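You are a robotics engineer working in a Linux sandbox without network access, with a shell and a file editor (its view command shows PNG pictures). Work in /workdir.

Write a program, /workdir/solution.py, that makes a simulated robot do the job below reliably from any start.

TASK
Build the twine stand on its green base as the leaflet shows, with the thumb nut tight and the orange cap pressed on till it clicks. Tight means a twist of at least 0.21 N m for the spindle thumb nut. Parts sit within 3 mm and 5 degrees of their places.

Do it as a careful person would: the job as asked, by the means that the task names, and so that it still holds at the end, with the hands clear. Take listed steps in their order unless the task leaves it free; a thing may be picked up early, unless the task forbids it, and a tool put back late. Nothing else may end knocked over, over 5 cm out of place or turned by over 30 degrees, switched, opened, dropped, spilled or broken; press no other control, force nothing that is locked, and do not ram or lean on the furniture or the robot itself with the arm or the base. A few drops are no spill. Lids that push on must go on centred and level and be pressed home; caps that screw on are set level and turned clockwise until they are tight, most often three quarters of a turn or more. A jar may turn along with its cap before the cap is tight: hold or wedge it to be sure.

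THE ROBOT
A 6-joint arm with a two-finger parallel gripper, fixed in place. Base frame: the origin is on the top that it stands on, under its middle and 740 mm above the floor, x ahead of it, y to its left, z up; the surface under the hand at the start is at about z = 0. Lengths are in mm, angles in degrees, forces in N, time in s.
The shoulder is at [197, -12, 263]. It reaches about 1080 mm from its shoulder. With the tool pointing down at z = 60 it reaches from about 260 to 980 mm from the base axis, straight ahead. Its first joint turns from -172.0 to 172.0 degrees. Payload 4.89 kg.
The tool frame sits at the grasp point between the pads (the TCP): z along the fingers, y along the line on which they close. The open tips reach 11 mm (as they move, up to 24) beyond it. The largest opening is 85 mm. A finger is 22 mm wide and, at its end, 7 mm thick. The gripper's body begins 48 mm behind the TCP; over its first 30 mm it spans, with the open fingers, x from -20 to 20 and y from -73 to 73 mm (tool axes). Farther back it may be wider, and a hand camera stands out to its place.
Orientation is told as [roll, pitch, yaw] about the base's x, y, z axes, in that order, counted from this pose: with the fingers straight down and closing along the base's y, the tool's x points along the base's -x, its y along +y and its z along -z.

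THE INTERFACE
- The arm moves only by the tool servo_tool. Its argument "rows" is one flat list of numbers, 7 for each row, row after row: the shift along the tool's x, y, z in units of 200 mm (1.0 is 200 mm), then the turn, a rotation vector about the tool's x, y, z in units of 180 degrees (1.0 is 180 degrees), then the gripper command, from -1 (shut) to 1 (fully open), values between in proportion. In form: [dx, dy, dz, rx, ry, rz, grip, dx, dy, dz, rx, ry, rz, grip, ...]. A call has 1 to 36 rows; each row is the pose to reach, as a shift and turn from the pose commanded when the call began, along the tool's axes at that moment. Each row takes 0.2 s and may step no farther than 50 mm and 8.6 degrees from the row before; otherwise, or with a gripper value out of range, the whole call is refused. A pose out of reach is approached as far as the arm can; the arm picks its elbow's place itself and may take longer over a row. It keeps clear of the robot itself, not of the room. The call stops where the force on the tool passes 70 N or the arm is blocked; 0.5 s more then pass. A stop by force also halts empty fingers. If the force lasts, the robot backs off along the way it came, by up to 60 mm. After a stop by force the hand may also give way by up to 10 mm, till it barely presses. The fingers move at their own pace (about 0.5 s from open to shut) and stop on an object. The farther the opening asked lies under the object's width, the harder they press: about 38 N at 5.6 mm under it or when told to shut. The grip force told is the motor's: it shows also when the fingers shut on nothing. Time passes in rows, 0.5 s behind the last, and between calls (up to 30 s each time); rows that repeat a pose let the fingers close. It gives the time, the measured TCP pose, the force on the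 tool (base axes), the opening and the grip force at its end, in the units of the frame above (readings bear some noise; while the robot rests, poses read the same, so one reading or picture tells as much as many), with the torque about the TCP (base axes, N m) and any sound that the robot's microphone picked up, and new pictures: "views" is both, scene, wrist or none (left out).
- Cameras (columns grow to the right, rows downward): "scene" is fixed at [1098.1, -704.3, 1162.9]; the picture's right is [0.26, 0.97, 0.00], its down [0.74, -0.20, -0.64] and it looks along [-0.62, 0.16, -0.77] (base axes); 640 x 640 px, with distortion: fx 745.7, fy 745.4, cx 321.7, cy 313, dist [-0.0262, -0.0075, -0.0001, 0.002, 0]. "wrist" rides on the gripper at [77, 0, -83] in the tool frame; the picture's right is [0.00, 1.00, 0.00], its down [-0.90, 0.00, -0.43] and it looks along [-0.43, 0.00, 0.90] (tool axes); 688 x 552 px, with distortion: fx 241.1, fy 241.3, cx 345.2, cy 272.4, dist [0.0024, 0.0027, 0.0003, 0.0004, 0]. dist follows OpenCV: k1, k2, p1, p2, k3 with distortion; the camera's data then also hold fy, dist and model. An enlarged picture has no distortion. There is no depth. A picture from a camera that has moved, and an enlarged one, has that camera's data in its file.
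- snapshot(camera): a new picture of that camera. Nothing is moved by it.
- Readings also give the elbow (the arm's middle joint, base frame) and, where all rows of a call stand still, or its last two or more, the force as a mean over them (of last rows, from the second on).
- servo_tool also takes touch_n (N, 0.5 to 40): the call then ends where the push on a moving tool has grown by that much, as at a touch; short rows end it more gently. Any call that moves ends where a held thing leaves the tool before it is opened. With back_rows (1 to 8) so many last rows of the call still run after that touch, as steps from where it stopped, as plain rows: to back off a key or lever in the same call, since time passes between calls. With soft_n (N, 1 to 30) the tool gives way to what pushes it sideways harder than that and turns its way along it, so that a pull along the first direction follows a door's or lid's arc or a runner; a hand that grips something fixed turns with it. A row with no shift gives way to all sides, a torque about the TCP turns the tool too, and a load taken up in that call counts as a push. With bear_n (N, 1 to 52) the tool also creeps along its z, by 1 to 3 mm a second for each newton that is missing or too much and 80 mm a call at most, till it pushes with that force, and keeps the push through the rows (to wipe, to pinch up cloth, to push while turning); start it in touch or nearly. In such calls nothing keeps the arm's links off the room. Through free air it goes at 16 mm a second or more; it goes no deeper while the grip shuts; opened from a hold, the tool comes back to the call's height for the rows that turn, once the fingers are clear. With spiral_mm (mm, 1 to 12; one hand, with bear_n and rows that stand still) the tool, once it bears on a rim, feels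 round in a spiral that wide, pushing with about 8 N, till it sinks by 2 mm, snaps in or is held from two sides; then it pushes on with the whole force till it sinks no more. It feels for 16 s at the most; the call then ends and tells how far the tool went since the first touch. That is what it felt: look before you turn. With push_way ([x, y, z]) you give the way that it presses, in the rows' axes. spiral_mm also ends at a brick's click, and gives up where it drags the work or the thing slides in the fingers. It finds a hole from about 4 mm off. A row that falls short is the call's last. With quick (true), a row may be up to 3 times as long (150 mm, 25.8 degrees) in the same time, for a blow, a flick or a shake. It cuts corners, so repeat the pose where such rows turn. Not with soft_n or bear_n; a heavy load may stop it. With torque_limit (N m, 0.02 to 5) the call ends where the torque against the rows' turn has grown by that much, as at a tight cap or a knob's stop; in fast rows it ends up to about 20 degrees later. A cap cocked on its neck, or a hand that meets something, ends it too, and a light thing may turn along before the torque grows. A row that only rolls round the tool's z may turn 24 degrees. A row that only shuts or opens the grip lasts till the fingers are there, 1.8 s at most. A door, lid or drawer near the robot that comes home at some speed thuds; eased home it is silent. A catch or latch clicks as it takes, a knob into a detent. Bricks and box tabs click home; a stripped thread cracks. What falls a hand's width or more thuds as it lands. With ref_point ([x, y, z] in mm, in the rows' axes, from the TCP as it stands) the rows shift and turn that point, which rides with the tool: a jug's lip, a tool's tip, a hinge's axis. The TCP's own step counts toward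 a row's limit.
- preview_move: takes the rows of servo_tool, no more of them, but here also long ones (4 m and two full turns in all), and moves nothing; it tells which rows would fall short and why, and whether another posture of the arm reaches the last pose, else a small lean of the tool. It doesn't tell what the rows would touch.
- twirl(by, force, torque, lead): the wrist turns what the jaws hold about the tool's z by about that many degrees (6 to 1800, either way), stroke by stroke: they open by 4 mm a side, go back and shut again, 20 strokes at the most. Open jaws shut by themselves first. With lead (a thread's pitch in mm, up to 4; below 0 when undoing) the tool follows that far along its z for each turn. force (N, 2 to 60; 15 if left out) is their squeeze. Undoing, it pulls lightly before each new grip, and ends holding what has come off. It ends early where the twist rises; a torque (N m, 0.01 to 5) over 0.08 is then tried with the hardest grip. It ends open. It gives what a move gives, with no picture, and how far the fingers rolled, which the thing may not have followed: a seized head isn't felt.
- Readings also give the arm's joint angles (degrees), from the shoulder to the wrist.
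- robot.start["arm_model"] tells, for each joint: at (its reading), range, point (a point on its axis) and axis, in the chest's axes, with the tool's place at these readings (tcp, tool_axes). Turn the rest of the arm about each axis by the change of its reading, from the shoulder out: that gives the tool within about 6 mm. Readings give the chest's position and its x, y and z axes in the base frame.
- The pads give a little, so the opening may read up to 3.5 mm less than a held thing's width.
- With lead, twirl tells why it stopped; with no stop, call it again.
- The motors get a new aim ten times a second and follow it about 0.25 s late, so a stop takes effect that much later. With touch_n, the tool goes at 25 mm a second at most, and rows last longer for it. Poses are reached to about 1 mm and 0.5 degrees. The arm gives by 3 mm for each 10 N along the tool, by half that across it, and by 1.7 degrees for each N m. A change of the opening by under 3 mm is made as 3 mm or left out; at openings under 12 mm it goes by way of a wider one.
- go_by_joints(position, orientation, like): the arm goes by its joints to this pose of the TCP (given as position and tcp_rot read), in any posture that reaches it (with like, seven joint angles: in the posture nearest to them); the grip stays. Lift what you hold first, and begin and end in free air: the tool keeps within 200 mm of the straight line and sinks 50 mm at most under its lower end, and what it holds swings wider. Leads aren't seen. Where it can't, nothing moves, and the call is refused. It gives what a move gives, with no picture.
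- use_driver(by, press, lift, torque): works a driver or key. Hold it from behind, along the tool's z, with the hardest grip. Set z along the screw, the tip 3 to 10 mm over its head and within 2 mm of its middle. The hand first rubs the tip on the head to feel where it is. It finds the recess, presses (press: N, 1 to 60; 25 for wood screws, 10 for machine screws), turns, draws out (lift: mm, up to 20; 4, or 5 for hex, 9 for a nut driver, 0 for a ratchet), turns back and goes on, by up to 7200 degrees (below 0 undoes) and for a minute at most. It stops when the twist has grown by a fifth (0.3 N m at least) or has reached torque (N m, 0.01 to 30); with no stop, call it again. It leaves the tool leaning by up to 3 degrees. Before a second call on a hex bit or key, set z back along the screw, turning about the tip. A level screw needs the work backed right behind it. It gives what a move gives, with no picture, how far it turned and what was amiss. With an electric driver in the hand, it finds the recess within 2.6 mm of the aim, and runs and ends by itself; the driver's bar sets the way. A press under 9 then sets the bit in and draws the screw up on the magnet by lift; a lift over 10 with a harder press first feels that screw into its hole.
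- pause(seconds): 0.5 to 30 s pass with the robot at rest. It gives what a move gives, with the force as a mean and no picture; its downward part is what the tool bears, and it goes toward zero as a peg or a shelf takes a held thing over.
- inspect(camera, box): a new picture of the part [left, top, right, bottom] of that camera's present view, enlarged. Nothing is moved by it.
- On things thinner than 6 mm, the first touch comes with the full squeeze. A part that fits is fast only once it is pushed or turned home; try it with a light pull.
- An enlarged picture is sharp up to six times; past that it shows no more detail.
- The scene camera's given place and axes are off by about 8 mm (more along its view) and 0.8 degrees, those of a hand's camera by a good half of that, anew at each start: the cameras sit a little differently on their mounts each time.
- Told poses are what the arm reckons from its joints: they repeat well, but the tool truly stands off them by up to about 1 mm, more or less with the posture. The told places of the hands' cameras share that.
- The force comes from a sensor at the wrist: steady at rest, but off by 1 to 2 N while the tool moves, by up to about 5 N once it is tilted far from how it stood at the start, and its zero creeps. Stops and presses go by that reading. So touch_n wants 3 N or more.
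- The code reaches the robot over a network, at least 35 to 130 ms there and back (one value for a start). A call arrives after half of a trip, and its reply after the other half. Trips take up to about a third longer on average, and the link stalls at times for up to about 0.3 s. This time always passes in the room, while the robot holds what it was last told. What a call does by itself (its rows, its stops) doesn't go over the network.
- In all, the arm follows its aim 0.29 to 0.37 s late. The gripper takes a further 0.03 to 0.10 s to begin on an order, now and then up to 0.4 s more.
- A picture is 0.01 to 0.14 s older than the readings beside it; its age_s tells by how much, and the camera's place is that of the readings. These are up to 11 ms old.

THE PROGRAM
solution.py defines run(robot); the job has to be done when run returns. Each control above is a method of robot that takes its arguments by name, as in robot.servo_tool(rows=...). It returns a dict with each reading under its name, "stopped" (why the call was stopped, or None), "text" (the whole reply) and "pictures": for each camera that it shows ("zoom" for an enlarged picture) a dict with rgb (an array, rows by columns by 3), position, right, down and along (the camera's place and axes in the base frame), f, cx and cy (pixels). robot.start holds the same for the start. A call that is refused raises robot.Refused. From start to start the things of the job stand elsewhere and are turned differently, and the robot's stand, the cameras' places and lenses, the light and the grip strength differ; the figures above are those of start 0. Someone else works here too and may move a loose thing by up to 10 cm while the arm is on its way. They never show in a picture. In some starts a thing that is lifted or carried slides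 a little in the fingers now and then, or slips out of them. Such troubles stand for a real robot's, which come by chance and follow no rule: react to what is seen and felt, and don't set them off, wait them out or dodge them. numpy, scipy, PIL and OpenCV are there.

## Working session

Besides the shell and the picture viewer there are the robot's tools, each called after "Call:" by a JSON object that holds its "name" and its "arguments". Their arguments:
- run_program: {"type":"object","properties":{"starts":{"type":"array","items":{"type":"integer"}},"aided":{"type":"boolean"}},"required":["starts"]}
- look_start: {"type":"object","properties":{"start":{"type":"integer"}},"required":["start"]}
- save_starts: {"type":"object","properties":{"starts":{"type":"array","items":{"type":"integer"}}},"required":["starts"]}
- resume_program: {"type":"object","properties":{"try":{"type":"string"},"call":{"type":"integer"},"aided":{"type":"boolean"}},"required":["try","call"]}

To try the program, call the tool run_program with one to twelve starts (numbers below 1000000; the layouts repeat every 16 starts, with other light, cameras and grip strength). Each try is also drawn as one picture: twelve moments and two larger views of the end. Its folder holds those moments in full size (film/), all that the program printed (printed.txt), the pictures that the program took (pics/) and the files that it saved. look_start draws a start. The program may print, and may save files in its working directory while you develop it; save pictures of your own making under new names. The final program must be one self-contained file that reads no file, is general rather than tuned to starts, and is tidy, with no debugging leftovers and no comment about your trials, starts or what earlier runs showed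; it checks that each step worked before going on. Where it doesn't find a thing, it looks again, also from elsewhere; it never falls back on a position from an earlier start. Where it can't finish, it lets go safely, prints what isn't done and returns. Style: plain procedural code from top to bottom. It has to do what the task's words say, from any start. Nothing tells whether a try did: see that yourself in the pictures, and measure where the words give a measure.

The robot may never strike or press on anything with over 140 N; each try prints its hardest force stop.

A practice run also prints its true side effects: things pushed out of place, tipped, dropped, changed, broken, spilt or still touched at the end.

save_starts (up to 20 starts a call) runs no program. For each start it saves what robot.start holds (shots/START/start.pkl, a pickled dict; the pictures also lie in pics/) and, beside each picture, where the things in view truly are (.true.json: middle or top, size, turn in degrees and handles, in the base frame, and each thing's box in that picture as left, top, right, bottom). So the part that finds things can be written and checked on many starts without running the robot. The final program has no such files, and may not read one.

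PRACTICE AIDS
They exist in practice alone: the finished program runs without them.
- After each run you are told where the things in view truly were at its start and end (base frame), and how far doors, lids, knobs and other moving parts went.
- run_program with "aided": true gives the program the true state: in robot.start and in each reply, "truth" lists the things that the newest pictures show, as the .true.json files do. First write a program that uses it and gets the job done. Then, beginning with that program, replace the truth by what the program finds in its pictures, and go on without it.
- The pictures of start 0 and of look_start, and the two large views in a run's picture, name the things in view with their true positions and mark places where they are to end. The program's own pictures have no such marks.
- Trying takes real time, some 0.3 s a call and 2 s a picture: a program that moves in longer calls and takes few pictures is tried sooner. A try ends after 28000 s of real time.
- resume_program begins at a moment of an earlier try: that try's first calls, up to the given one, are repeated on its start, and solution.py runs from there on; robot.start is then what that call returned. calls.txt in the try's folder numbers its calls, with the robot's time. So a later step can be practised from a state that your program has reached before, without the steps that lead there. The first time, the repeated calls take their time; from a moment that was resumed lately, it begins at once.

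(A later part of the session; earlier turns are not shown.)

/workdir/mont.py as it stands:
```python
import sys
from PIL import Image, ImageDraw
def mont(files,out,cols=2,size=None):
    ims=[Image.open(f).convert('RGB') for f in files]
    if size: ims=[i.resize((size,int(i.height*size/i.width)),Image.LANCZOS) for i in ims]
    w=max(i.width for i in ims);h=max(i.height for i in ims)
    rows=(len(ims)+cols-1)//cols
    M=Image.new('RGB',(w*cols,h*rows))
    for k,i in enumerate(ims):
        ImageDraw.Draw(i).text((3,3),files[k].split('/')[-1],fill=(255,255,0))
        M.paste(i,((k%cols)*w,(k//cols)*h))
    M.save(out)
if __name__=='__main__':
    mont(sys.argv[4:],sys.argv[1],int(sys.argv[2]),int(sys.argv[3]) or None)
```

View /workdir/start0/pics/000_scene.png

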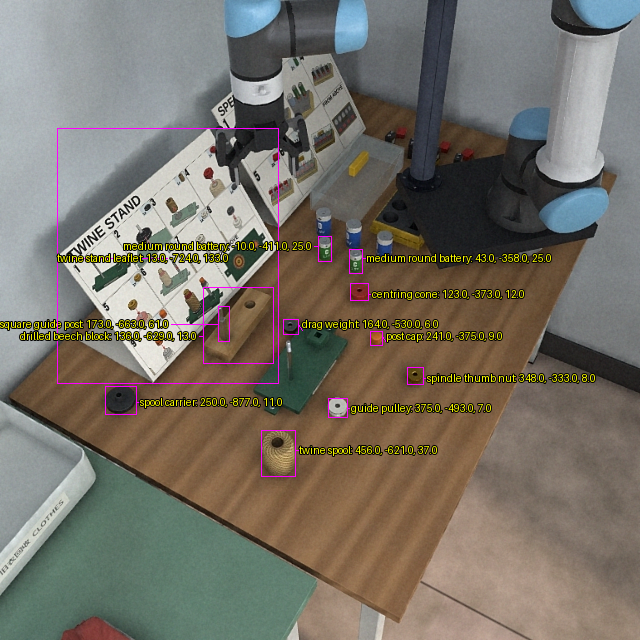

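```bash
cd /workdir; ls runs/012_start9 runs/012_start9/pics | head -60; python3 -c "
import pickle
d=pickle.load(open('runs/012_start9/log.pkl','rb'))
for n,t in d['truth'].items(): print(n,{k:v for k,v in t.items() if k not in ('name','box')})
print([l['tag'] for l in d['log']])
"
```

```text
runs/012_start9:
calls.txt
film
film.png
log.pkl
pics
printed.txt
solution.py

runs/012_start9/pics:
000_scene.json
000_scene.png
000_wrist.json
000_wrist.png
005_wrist.json
005_wrist.png
006_zoom.json
006_zoom.png
008_wrist.json
008_wrist.png
011_wrist.json
011_wrist.png
014_wrist.json
014_wrist.png
016_wrist.json
016_wrist.png
017_scene.json
017_scene.png
019_zoom.json
019_zoom.png
021_zoom.json
021_zoom.png
024_zoom.json
024_zoom.png
026_zoom.json
026_zoom.png
029_zoom.json
029_zoom.png
031_zoom.json
031_zoom.png
033_zoom.json
033_zoom.png
036_zoom.json
036_zoom.png
041_zoom.json
041_zoom.png
044_zoom.json
044_zoom.png
049_zoom.json
049_zoom.png
052_zoom.json
052_zoom.png
057_zoom.json
057_zoom.png
060_zoom.json
060_zoom.png
064_zoom.json
064_zoom.png
067_zoom.json
067_zoom.png
spool carrier {'centre': [858.0, -293.0, 11.0], 'size': [56.0, 56.0, 21.0], 'yaw': 31.0, 'tilt': 0, 'foot_top_z': [0.0, 21.0]}
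twine spool {'centre': [876.0, -101.0, 37.0], 'size': [54.0, 54.0, 74.0], 'yaw': 120.0, 'tilt': 0, 'foot_top_z': [0.0, 74.0]}
centring cone {'centre': [760.0, -255.0, 13.0], 'size': [38.0, 38.0, 23.0], 'yaw': -161.0, 'tilt': 45, 'foot_top_z': [-11.0, 38.0]}
square guide post {'centre': [628.0, -299.0, 61.0], 'size': [12.0, 12.0, 110.0], 'yaw': -179.0, 'tilt': 0, 'foot_top_z': [6.0, 116.0]}
guide pulley {'centre': [762.0, -110.0, 7.0], 'size': [34.0, 34.0, 14.0], 'yaw': -15.0, 'tilt': 0, 'foot_top_z': [0.0, 14.0]}
drag weight {'centre': [401.0, -359.0, 6.0], 'size': [30.0, 30.0, 11.0], 'yaw': 78.0, 'tilt': 0, 'foot_top_z': [0.0, 11.0]}
spindle thumb nut {'centre': [578.0, -362.0, 8.0], 'size': [30.0, 30.0, 16.0], 'yaw': 174.0, 'tilt': 0, 'foot_top_z': [0.0, 16.0]}
post cap {'centre': [899.0, -195.0, 9.0], 'size': [22.0, 22.0, 18.0], 'yaw': -62.0, 'tilt': 0, 'foot_top_z': [0.0, 18.0]}
drilled beech block {'centre': [578.0, -300.0, 13.0], 'size': [170.0, 56.0, 26.0], 'yaw': -179.0, 'tilt': 0, 'foot_top_z': [0.0, 26.0]}
medium round battery {'centre': [382.0, -223.0, 25.0], 'size': [26.0, 26.0, 50.0], 'yaw': -155.0, 'tilt': 0, 'foot_top_z': [0.0, 50.0]}
large round battery {'centre': [316.0, -188.0, 31.0], 'size': [33.0, 33.0, 61.0], 'yaw': 130.0, 'tilt': 0, 'foot_top_z': [0.0, 61.0]}
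twine stand leaflet {'centre': [665.0, -526.0, 133.0], 'size': [420.0, 193.0, 265.0], 'yaw': -180.0, 'tilt': 0, 'foot_top_z': [0.0, 265.0]}
battery case lid {'centre': [144.0, -343.0, 43.0], 'size': [241.0, 121.0, 85.0], 'yaw': -180.0, 'tilt': 0, 'foot_top_z': [0.0, 85.0]}
['over', 'overzoom', 'survey', 'survey', 'survey', 'survey', 'high', 'tip', 'high', 'tip', 'high', 'tip', 'socket', 'socket', 'nadir square guide post', 'slant square guide post', 'nadir spool carrier', 'slant spool carrier', 'nadir twine spool', 'slant twine spool', 'nadir centring cone', 'slant centring cone', 'nadir spindle thumb nut', 'slant spindle thumb nut', 'nadir guide pulley', 'slant guide pulley', 'nadir drag weight', 'slant drag weight', 'nadir post cap', 'slant post cap']
```

```bash
cd /workdir; P=runs/012_start9/pics; python3 mont.py pics/m1.png 3 560 $P/005_wrist.png $P/008_wrist.png $P/011_wrist.png $P/014_wrist.png $P/016_wrist.png $P/006_zoom.png; python3 mont.py pics/m2.png 5 380 $P/0{19,21,31,33,36,41,44,49,52,57,60,64,67}_zoom.png $(ls $P/*zoom.png | tail -7); ls $P | wc -l
```

```text
66
```

View /workdir/pics/m1.png

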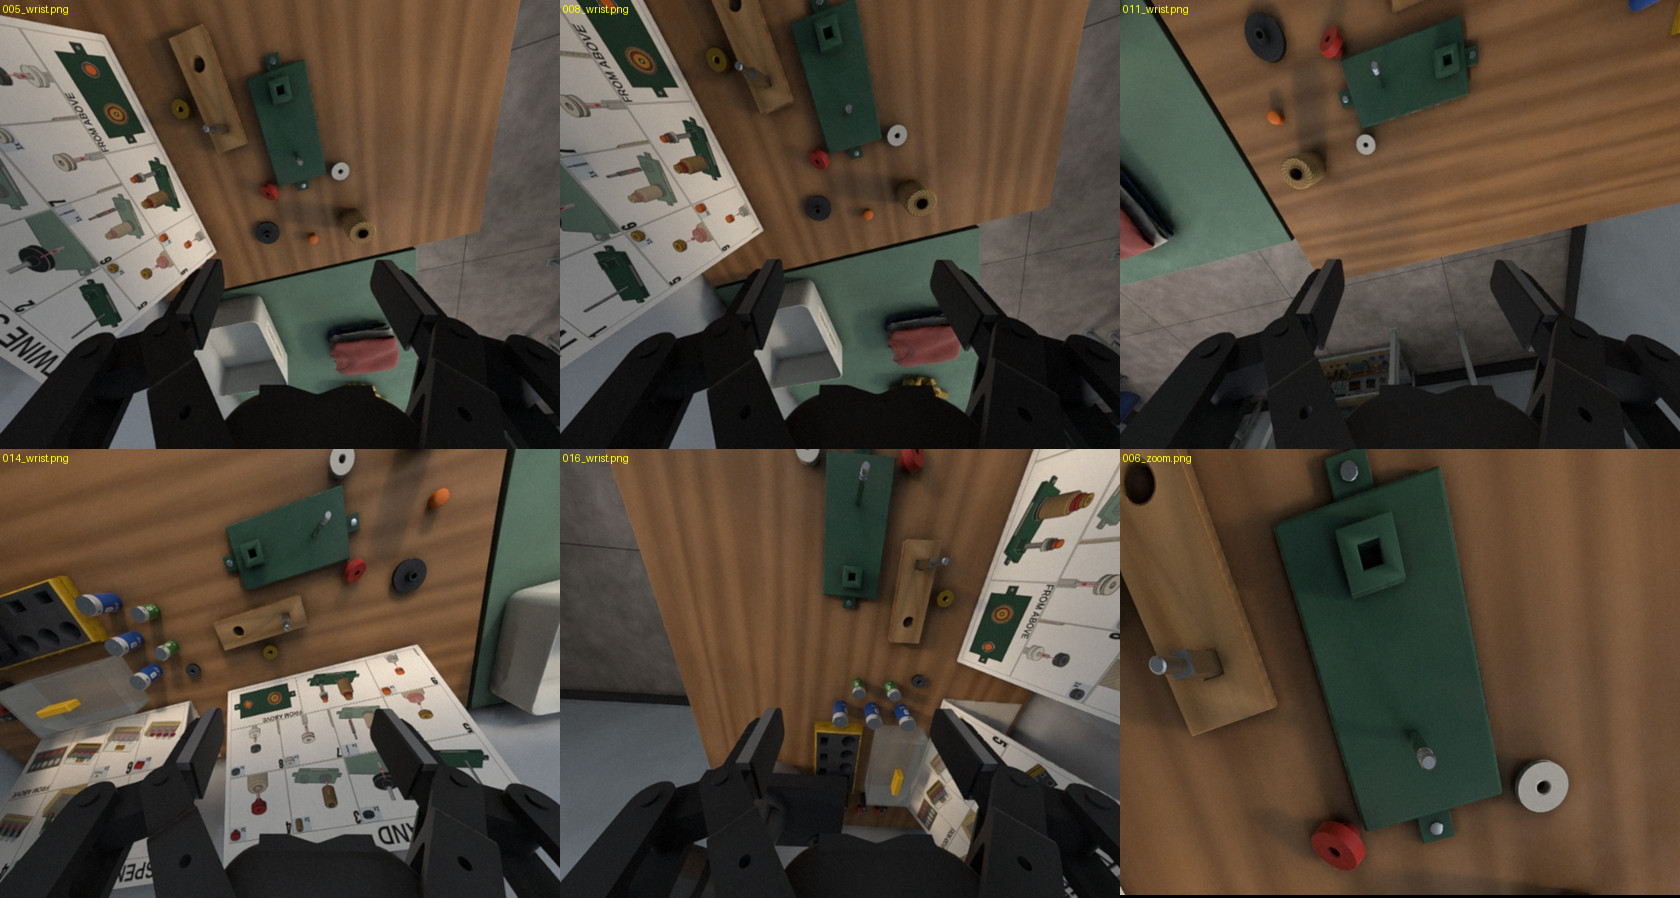

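View /workdir/pics/m2.png

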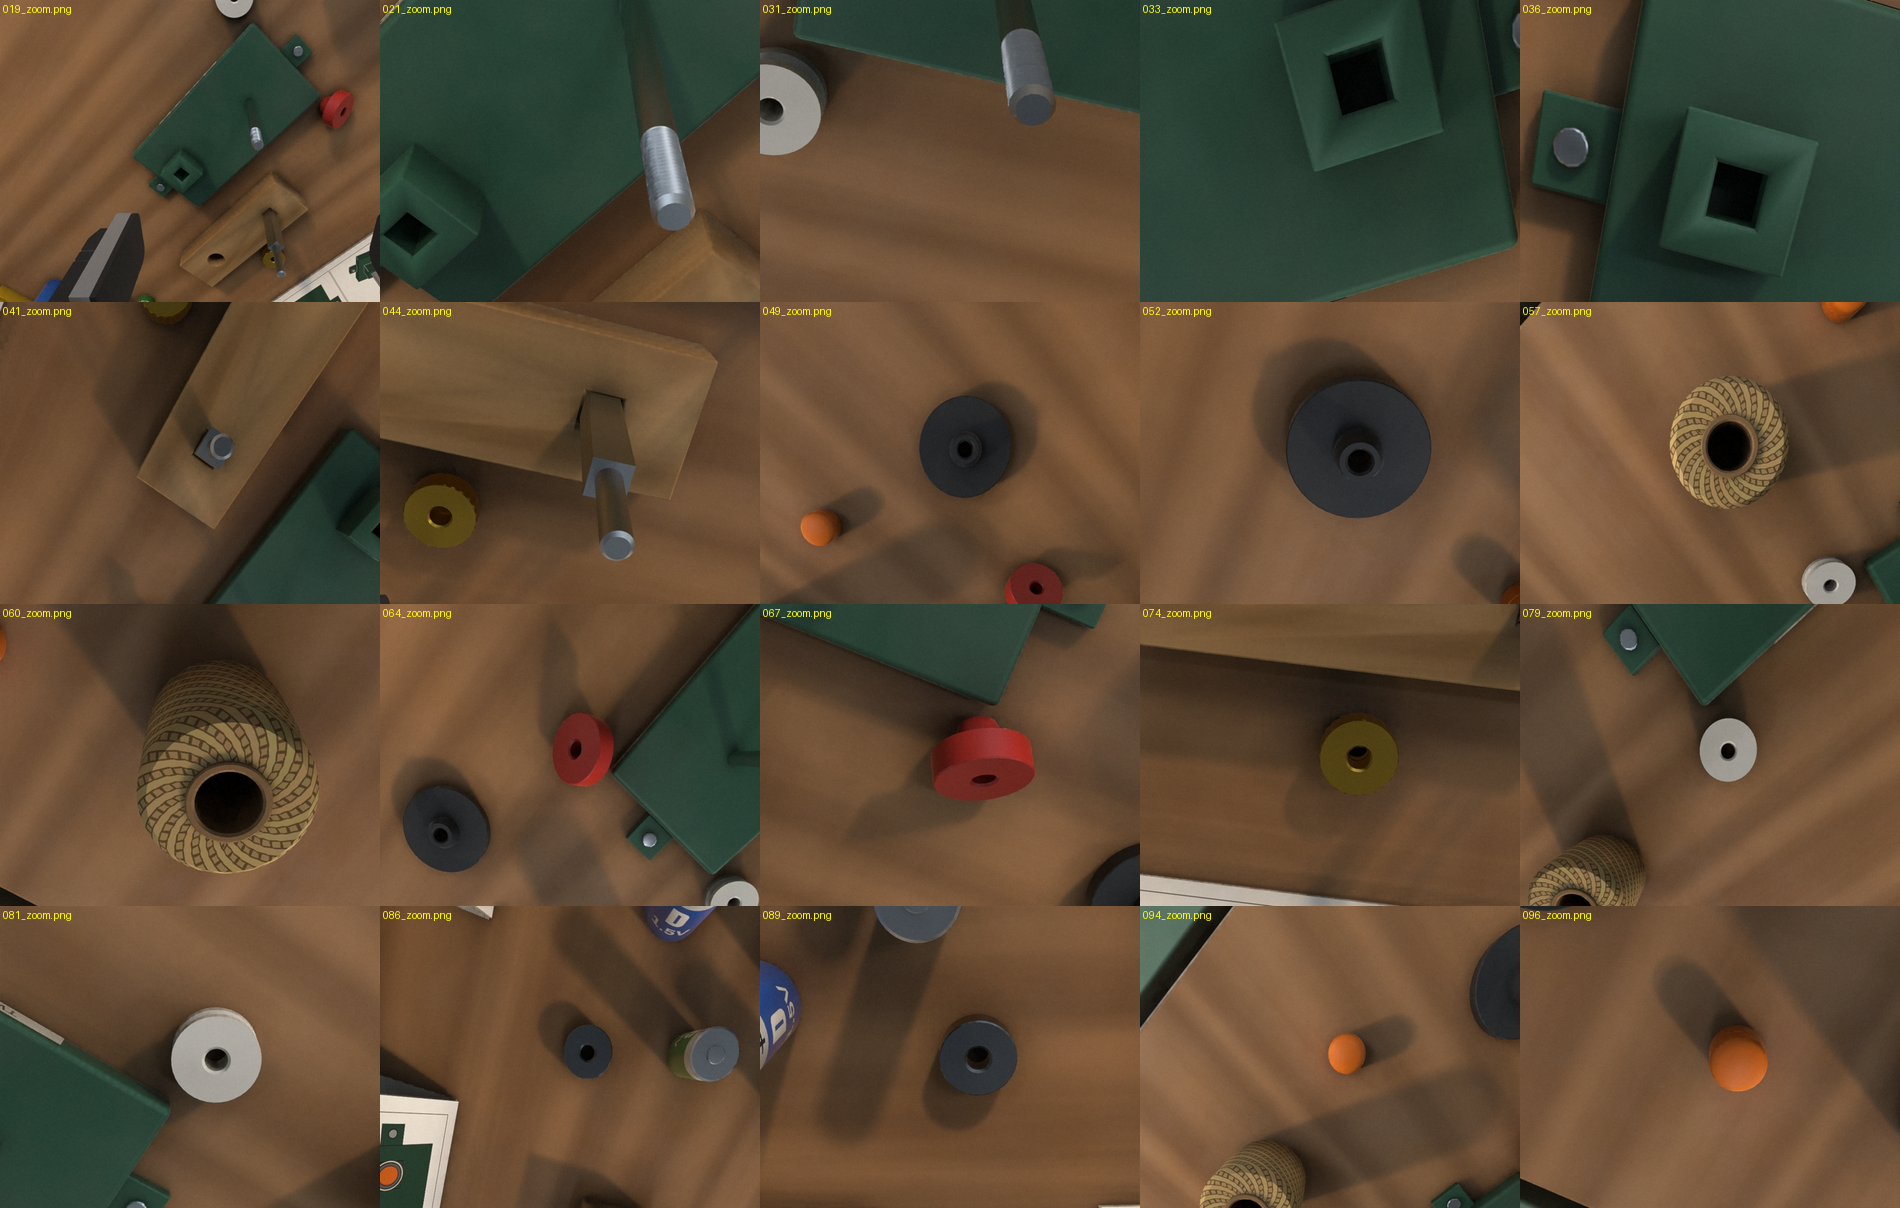

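```bash
cd /workdir; python3 - <<'E'
import json,glob,numpy as np
for s in range(16):
    T={}
    for f in glob.glob(f'shots/{s}/pics/*.true.json')+glob.glob(f'shots/{s}/*.true.json'):
        d=json.load(open(f))
        for t in (d if isinstance(d,list) else d.get('things',d)):
            T.setdefault(t['name'],t)
    print(s,[(n,t['centre'],t['size'],t['yaw']) for n,t in T.items() if 'leaflet' in n])
    if s==0: print(list(T))
    print('    ',[(n.split()[-1],[int(x) for x in t['centre']],int(t['yaw'])) for n,t in T.items() if any(k in n for k in ('block','cone','base'))])
E
P=runs/012_start9/pics; python3 mont.py pics/m1.png 2 800 runs/012_start10/pics/006_zoom.png runs/012_start13/pics/006_zoom.png $P/000_scene.png runs/012_start7/pics/000_scene.png
```

```text
0 [('twine stand leaflet', [13.0, -724.0, 133.0], [420.0, 193.0, 265.0], 133.0)]
['spool carrier', 'twine spool', 'centring cone', 'square guide post', 'guide pulley', 'drag weight', 'spindle thumb nut', 'post cap', 'twine stand leaflet', 'drilled beech block', 'medium round battery']
     [('cone', [123, -373, 12], 177), ('block', [136, -629, 13], 137)]
1 []
     [('cone', [570, -105, 12], -46)]
2 [('battery leaflet', [45.0, -577.0, 133.0], [420.0, 193.0, 265.0], 180.0), ('twine stand leaflet', [565.0, -577.0, 133.0], [420.0, 193.0, 265.0], 180.0)]
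     [('cone', [750, -427, 12], 101)]
3 [('battery leaflet', [144.0, -527.0, 133.0], [420.0, 193.0, 265.0], -180.0), ('twine stand leaflet', [714.0, -484.0, 133.0], [420.0, 193.0, 265.0], 179.0)]
     [('cone', [924, -302, 12], -25)]
4 [('twine stand leaflet', [27.0, -772.0, 133.0], [420.0, 193.0, 265.0], 135.0)]
     [('cone', [248, -794, 12], -141), ('block', [164, -656, 13], 127)]
5 [('battery leaflet', [145.0, -527.0, 133.0], [420.0, 193.0, 265.0], 180.0)]
     [('cone', [465, -357, 12], 59)]
6 [('battery leaflet', [145.0, -527.0, 133.0], [420.0, 193.0, 265.0], -180.0), ('twine stand leaflet', [723.0, -516.0, 133.0], [420.0, 193.0, 265.0], 178.0)]
     [('cone', [606, -261, 13], 92)]
7 []
     [('cone', [619, 180, 12], -74)]
8 [('battery leaflet', [145.0, -527.0, 133.0], [420.0, 193.0, 265.0], 180.0), ('twine stand leaflet', [603.0, -483.0, 133.0], [420.0, 193.0, 265.0], -179.0)]
     [('cone', [485, -111, 12], -89)]
9 [('twine stand leaflet', [665.0, -526.0, 133.0], [420.0, 193.0, 265.0], -180.0)]
     [('cone', [760, -255, 13], -161), ('block', [578, -300, 13], -179)]
10 []
     [('cone', [734, -223, 26], -37)]
11 []
     [('cone', [969, -28, 13], -36)]
12 []
     [('cone', [452, -66, 13], 8)]
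13 [('battery leaflet', [145.0, -527.0, 133.0], [420.0, 193.0, 265.0], 180.0)]
     [('cone', [671, -190, 26], 80), ('block', [573, -301, 13], 161)]
14 []
     [('cone', [677, -91, 12], 63)]
15 []
     [('cone', [379, -105, 12], 176)]
```

View /workdir/pics/m1.png

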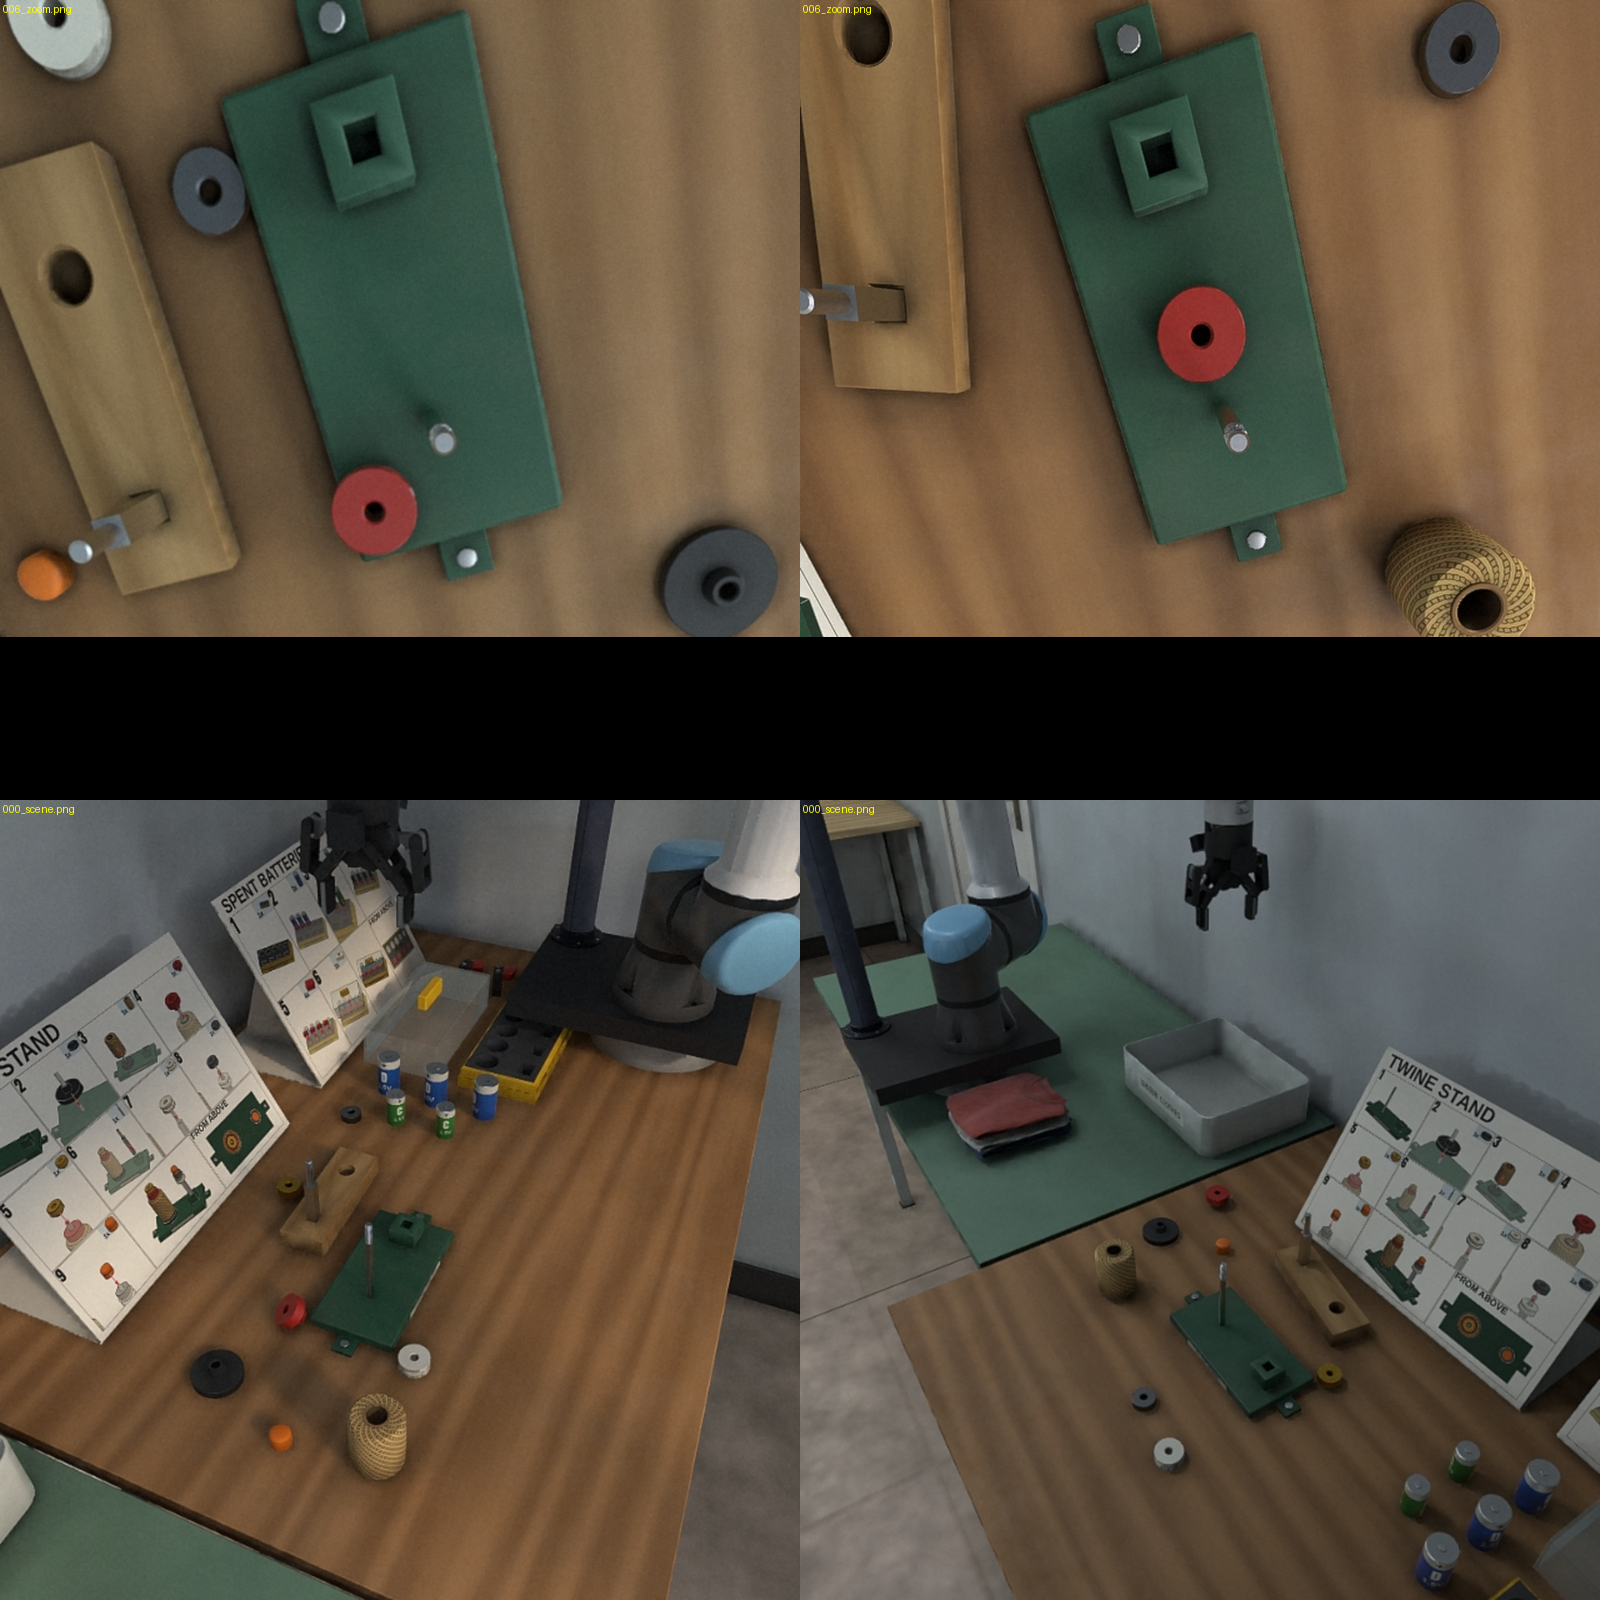

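```bash
mkdir -p /workdir/src; cd /workdir; cat > src/a_head.py <<'E'
"""Builds the twine stand: finds each part with the hand camera, sets it in its place and checks it."""
from types import SimpleNamespace

import cv2
import numpy as np
from scipy.optimize import least_squares
from scipy.spatial import cKDTree
from scipy.spatial.transform import Rotation

UP = np.array([0.0, 0.0, 1.0])
DOWN = np.diag([-1.0, 1.0, -1.0])

E
cat > src/b_shapes.py <<'E'

# ---------------------------------------------------------------- geometry

def heading(degrees):
    """Level unit vector at that angle from the base's x."""
    return np.array([np.cos(np.radians(degrees)), np.sin(np.radians(degrees)), 0.0])


def bearing(vector):
    return float(np.degrees(np.arctan2(vector[1], vector[0])))


def unit(vectors):
    return vectors / (np.linalg.norm(vectors, axis=-1, keepdims=True) + 1e-9)


def tool_axes(rot):
    return Rotation.from_euler("xyz", rot, degrees=True).as_matrix() @ DOWN


def pose_axes(pose):
    """A pose is [x, y, z, yaw, pitch, roll]; this gives its axes (also for a stack of poses)."""
    return Rotation.from_euler("ZYX", np.asarray(pose, float)[..., 3:], degrees=True).as_matrix()


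def placed(points, pose):
    return np.asarray(points, float) @ pose_axes(pose).T + pose[:3]


def upright(place, yaw=0.0):
    return np.array([*place, yaw, 0.0, 0.0])


# ---------------------------------------------------------------- shapes of the things

def body(profile, sides=48, stretch=1.0, at=(0, 0, 0)):
    """A (radius, height) outline swept round z: round, or with 4 sides a box stretched along x."""
    return SimpleNamespace(profile=np.array(profile, float), sides=sides,
                           scale=np.array([stretch, 1.0, 1.0]), at=np.array(at, float))


def box(length, width, bottom, top, x=0):
    half = width / 2
    return body([(0, bottom), (half, bottom), (half, top), (0, top)], 4, length / width, (x, 0, 0))


def edges_of(solid):
    """Points along a body's edges: place, direction and the normals of the two faces that meet there."""
    turn = (np.arange(solid.sides) + 0.5) * 2 * np.pi / solid.sides
    ring = np.stack([np.cos(turn), np.sin(turn), 0 * turn], -1) / np.cos(np.pi / solid.sides)
    corner = (solid.profile[:, None, :1] * ring + solid.profile[:, None, 1:] * UP) * solid.scale + solid.at
    above, beside = np.roll(corner, -1, 0), np.roll(corner, -1, 1)
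    normal = unit(np.cross(beside - above, np.roll(above, -1, 1) - corner))
    rows = []
    for end, other in (beside, np.roll(normal, 1, 0)), (above, np.roll(normal, 1, 1)):
        for a, b, n, m in zip(*(array.reshape(-1, 3) for array in (corner, end, normal, other))):
            length = np.linalg.norm(b - a)
            if length > 0.1 and abs(n @ n + m @ m - 2) < 0.1:
                count = int(np.ceil(min(length / 3, 6 + length / 10)))
                rows += [(a + (b - a) * (k + 0.5) / count, (b - a) / length, n, m) for k in range(count)]
    return np.array(rows)


def inside(bodies, points):
    found = np.zeros(points.shape[:-1], bool)
    for solid in bodies:
        local = (points - solid.at) / solid.scale
        r = np.linalg.norm(local[..., :2], ord=np.inf if solid.sides == 4 else 2, axis=-1)
        z, odd = local[..., 2], np.zeros_like(found)
        for (r0, z0), (r1, z1) in zip(solid.profile, np.roll(solid.profile, -1, 0)):
            if z0 != z1:
                odd ^= ((z0 > z) != (z1 > z)) & (r < r0 + (z - z0) * (r1 - r0) / (z1 - z0))
        found |= odd
    return found


def shape(*bodies):
    """A thing's model: its bodies, their edges, and a cloud of points that fills it."""
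    edges = np.concatenate([edges_of(solid) for solid in bodies])
    low, high = edges[:, 0].min(0) + 0.2, edges[:, 0].max(0) - 0.2
    lattice = np.stack(np.meshgrid(*(np.linspace(a, b, int((b - a) / 4) + 2) for a, b in zip(low, high))), -1)
    cloud = np.concatenate([lattice[inside(bodies, lattice)], edges[::2, 0]])
    return SimpleNamespace(bodies=bodies, edges=edges, cloud=cloud)


def outline(model, eye):
    """The contour and crease points of a model that are seen from eye, with their directions."""
    point, along, first, second = model.edges.transpose(1, 0, 2)
    ray = unit(eye - point)
    faces = (np.sum(first * ray, 1) > 0).astype(int) + (np.sum(second * ray, 1) > 0)
    drawn = (faces == 1) | ((faces == 2) & (np.sum(first * second, 1) < 0.8))
    point, along, ray, out = point[drawn], along[drawn], ray[drawn], unit(first + second)[drawn]
    path = (point + 0.2 * out)[:, None] + ray[:, None] * np.geomspace(0.5, 90, 18)[:, None]
    seen = ~inside(model.bodies, path).any(1)
    return point[seen], along[seen]

E
cat > src/c_parts.py <<'E'

PIN_TOP = shape(body([(0, -1), (4, -1), (3, 0), (0, 0)]))
SOCKET = shape(body([(6.4, -20), (16, -20), (16, 0), (6.4, 0)], 4))
BASE = shape(box(186, 96, 0, 14, -40), box(23, 24, 0, 4, 64.5), box(23, 24, 0, 4, -144.5),
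             body([(6.4, 14), (16, 14), (16, 34), (6.4, 34)], 4, at=(-102, 0, 0)))
SPINDLE = shape(body([(0, 14), (4, 14), (4, 121), (3, 122), (0, 122)]))
BLOCK = shape(box(170, 56, 0, 26))
PROFILES = {
    "carrier": [(4.5, 0), (28, 0), (28, 10), (9.5, 10), (9.5, 18.5), (7, 21), (4.5, 21)],
    "spool": [(10, 0), (23, 0), (27, 4), (27, 70), (23, 74), (10, 74)],
    "cone": [(4.5, 0), (7, 0), (12, 11), (19, 11), (19, 23), (4.5, 23)],
    "nut": [(4.5, 0), (9, 0), (9, 5), (15, 5), (15, 16), (4.5, 16)],
    "pulley": [(4.5, 0), (17, 0), (17, 14), (4.5, 14)],
    "weight": [(4.5, 0), (15, 0), (15, 11), (4.5, 11)],
    "cap": [(0, 0), (11, 0), (11, 14), (9, 17), (5, 18), (0, 18)],
}
MODELS = {name: shape(body(profile)) for name, profile in PROFILES.items()}
MODELS["post"] = shape(box(12, 12, 0, 75), body([(0, 75), (4, 75), (4, 109), (3, 110), (0, 110)]))

E
cat > src/d_vision.py <<'E'

# ---------------------------------------------------------------- pictures

def make_view(picture, tool=None, mount=np.zeros(6)):
    """A picture with its camera; mount is the hand camera's error in place and turn, in the tool's axes."""
    tool = np.eye(3) if tool is None else tool
    axes = np.array([picture["right"], picture["down"], picture["along"]], float).T
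    return SimpleNamespace(
        rgb=picture["rgb"], tool=tool, slopes={},
        eye=np.array(picture["position"], float) + tool @ mount[:3],
        axes=Rotation.from_rotvec(tool @ mount[3:], degrees=True).as_matrix() @ axes,
        f=np.array([picture["f"], picture.get("fy", picture["f"])]), centre=np.array([picture["cx"], picture["cy"]]),
        dist=picture.get("dist", np.zeros(5)))


def project(view, points):
    seen = (np.asarray(points, float) - view.eye) @ view.axes
    flat = np.clip(seen[..., :2] / np.maximum(seen[..., 2:], 1), -2, 2)
    if np.any(view.dist):
        k1, k2, p1, p2 = view.dist[:4]
        x, y = flat[..., 0], flat[..., 1]
        r = x * x + y * y
        gain = 1 + k1 * r + k2 * r * r
        flat = np.stack([x * gain + 2 * p1 * x * y + p2 * (r + 2 * x * x),
                         y * gain + p1 * (r + 2 * y * y) + 2 * p2 * x * y], -1)
    return flat * view.f + view.centre


def sample(image, pixels):
    return cv2.remap(image, pixels.astype("f4"), None, cv2.INTER_LINEAR)


def slopes(view, blur):
    """The picture's colour gradients along its columns and rows, at that blur."""
    if blur not in view.slopes:
        soft = cv2.GaussianBlur(np.log(view.rgb.astype("f4") + 20), (0, 0), blur)
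        view.slopes[blur] = [cv2.Sobel(soft, -1, dx, 1 - dx, scale=blur / 8) for dx in (1, 0)]
    return view.slopes[blur]


def edge_match(views, model, poses, blur):
    """For each of some nearby poses: how well the model's outline lies on edges of the pictures, 0 to 1."""
    axes, total = pose_axes(poses).transpose(0, 2, 1), 0
    for view in views:
        point, along = outline(model, axes[0] @ (view.eye - poses[0, :3]))
        pixel = project(view, point @ axes + poses[:, None, :3])
        run = unit(project(view, (point + 0.1 * along) @ axes + poses[:, None, :3]) - pixel)
        by_column, by_row = (sample(slope, pixel) for slope in slopes(view, blur))
        across = np.linalg.norm(by_column * run[..., 1:] - by_row * run[..., :1], axis=-1)
        lengthwise = np.linalg.norm(by_column * run[..., :1] + by_row * run[..., 1:], axis=-1)
        total = total + np.mean(across / (across + 2 * lengthwise + 0.04), axis=1)
    return total / len(views)


def fit(views, model, pose, spread, blurs=(6, 3, 1.5)):
    """Moves a pose by about spread (per coordinate) to where the model's outline matches best."""
    random = np.random.default_rng(0)
    pose, scatter = np.array(pose, float), np.diag(np.array(spread, float))
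    for blur in blurs:
        for _ in range(5):
            tried = np.vstack([pose, pose + random.normal(size=(120, len(scatter))) @ scatter])
            match = edge_match(views, model, tried, blur)
            best = tried[np.argsort(-match)[:12]]
            scatter = np.linalg.qr(np.vstack([(best - pose) / np.sqrt(len(best)), 0.3 * scatter]), mode="r")
            pose = best[:6].mean(0)
        scatter = 2 * scatter
    return pose, float(match.max())

E
cat > dev/t0.py <<'E'
import sys,pickle,glob,time,os
import numpy as np,cv2
np.set_printoptions(precision=2,suppress=True,linewidth=180)
src=''.join(open(f).read() for f in sorted(glob.glob('/workdir/src/[a-y]_*.py')))
exec(compile(src,'sol','exec'),globals())
RUNS={6:'011_start6',12:'011_start12',0:'011_start0',**{s:f'012_start{s}' for s in (11,1,2,4,5,7,9,10,13,14,15,24)}}
NAMES=dict(carrier='spool carrier',spool='twine spool',cone='centring cone',nut='spindle thumb nut',post='square guide post',pulley='guide pulley',weight='drag weight',cap='post cap')
def load(s):
    d=pickle.load(open(f'/workdir/runs/{RUNS[s]}/log.pkl','rb'))
    for l in d['log']: l['pic']['rgb']=cv2.imdecode(np.frombuffer(l['pic']['rgb'],'u1'),1)
    return d
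def V(d,tag,mount=np.zeros(6)): return [make_view(l['pic'],tool_axes(l['rot']),mount) for l in d['log'] if l['tag']==tag]
def draw(view,items,crop=None,size=380,text=''):
    im=view.rgb.copy(); im=np.clip(im.astype('f4')*130/np.median(im.max(2)),0,255).astype('u1')
    allp=[]
    for m,p in items:
        pt,_=outline(m,pose_axes(p).T@(view.eye-p[:3])); allp.append(project(view,placed(pt,p)))
    allp=np.concatenate(allp)
    if crop:
        c=(allp.min(0)+allp.max(0))/2; h=(allp.max(0)-allp.min(0)).max()/2*crop
    else: c=np.array(im.shape[1::-1])/2; h=c.max()
    k=size/(2*h); M=np.array([[k,0,size/2-k*c[0]],[0,k,size/2-k*c[1]]])
    im=cv2.warpAffine(im,M,(size,size),flags=cv2.INTER_CUBIC)
    for q in allp@M[:,:2].T+M[:,2]: cv2.circle(im,(int(q[0]*16),int(q[1]*16)),16,(0,255,255),-1,cv2.LINE_AA,4)
    cv2.putText(im,text,(3,14),0,.45,(255,255,0),1)
    return im
def sheet(ims,cols,out='/workdir/pics/s.png'):
    while len(ims)%cols: ims.append(0*ims[0])
    cv2.imwrite(out,np.vstack([np.hstack(ims[i:i+cols]) for i in range(0,len(ims),cols)])[...,::-1])
E
cat > dev/t1.py <<'E'
exec(open('/workdir/dev/t0.py').read())
ims=[]
for s in (9,10,13):
    d=load(s); c,a,so,sp=d['base']
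    t=time.time()
    z=V(d,'overzoom'); p,m=fit(z,BASE,upright([*sp[:2],0],a),[4,4,0,3,0,0]); print(s,p,m,sp,a,time.time()-t)
    ims.append(draw(z[0],[(BASE,p),(SPINDLE,p)],text=str(s)))
    for v in V(d,'tip')[:2]+V(d,'high')[:1]:
        q,m=fit([v],PIN_TOP,upright([*p[:2],122]),[3,3,0,0,0,0]); print('  tip',q,m); ims.append(draw(v,[(PIN_TOP,q)],3))
    for v in V(d,'socket')[:1]:
        q,m=fit([v],SOCKET,upright(placed([-102,0,34],p),p[3]),[3,3,0,1,0,0]); print('  so',q,m); ims.append(draw(v,[(SOCKET,q)],1.3))
sheet(ims,5)
E
time python3 dev/t1.py
```

```text
9 [ 703.92 -175.62    0.     -0.22    0.      0.  ] 0.5856181058386523 [ 705. -174.  122.] 0 0.15488743782043457
  tip [ 707.93 -198.49  122.      0.      0.      0.  ] 0.48276533027041246
  tip [ 711.07 -179.11  122.      0.      0.      0.  ] 0.43758713797509036
  tip [ 716.18 -186.33  122.      0.      0.      0.  ] 0.5584125534086645
  so [ 591.67 -176.21   34.     -0.41    0.      0.  ] 0.36159481199054
10 [ 699.32 -186.93    0.      0.33    0.      0.  ] 0.5355689947156075 [ 699.44 -174.34  122.  ] 6 0.13598012924194336
  tip [ 703.4  -189.34  122.      0.      0.      0.  ] 0.34033286591661244
  tip [ 696.8 -184.9  122.     0.     0.     0. ] 0.353862570418691
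  tip [ 708.94 -181.88  122.      0.      0.      0.  ] 0.54533695217998
  so [ 602.29 -189.83   34.      0.1     0.      0.  ] 0.5017632316265942
13 [ 706.47 -185.3     0.     -0.09    0.      0.  ] 0.6502929710230129 [ 709. -184.  122.] 0 0.1275343894958496
  tip [ 709.17 -185.49  122.      0.      0.      0.  ] 0.32255916471956686
  tip [ 706.36 -187.08  122.      0.      0.      0.  ] 0.5511493297040256
  tip [ 712.18 -183.05  122.      0.      0.      0.  ] 0.5425483344584764
  so [ 601.97 -185.99   34.     -0.4     0.      0.  ] 0.5497612712713336
real	0m2.952s
user	0m2.785s
sys	0m0.267s
```

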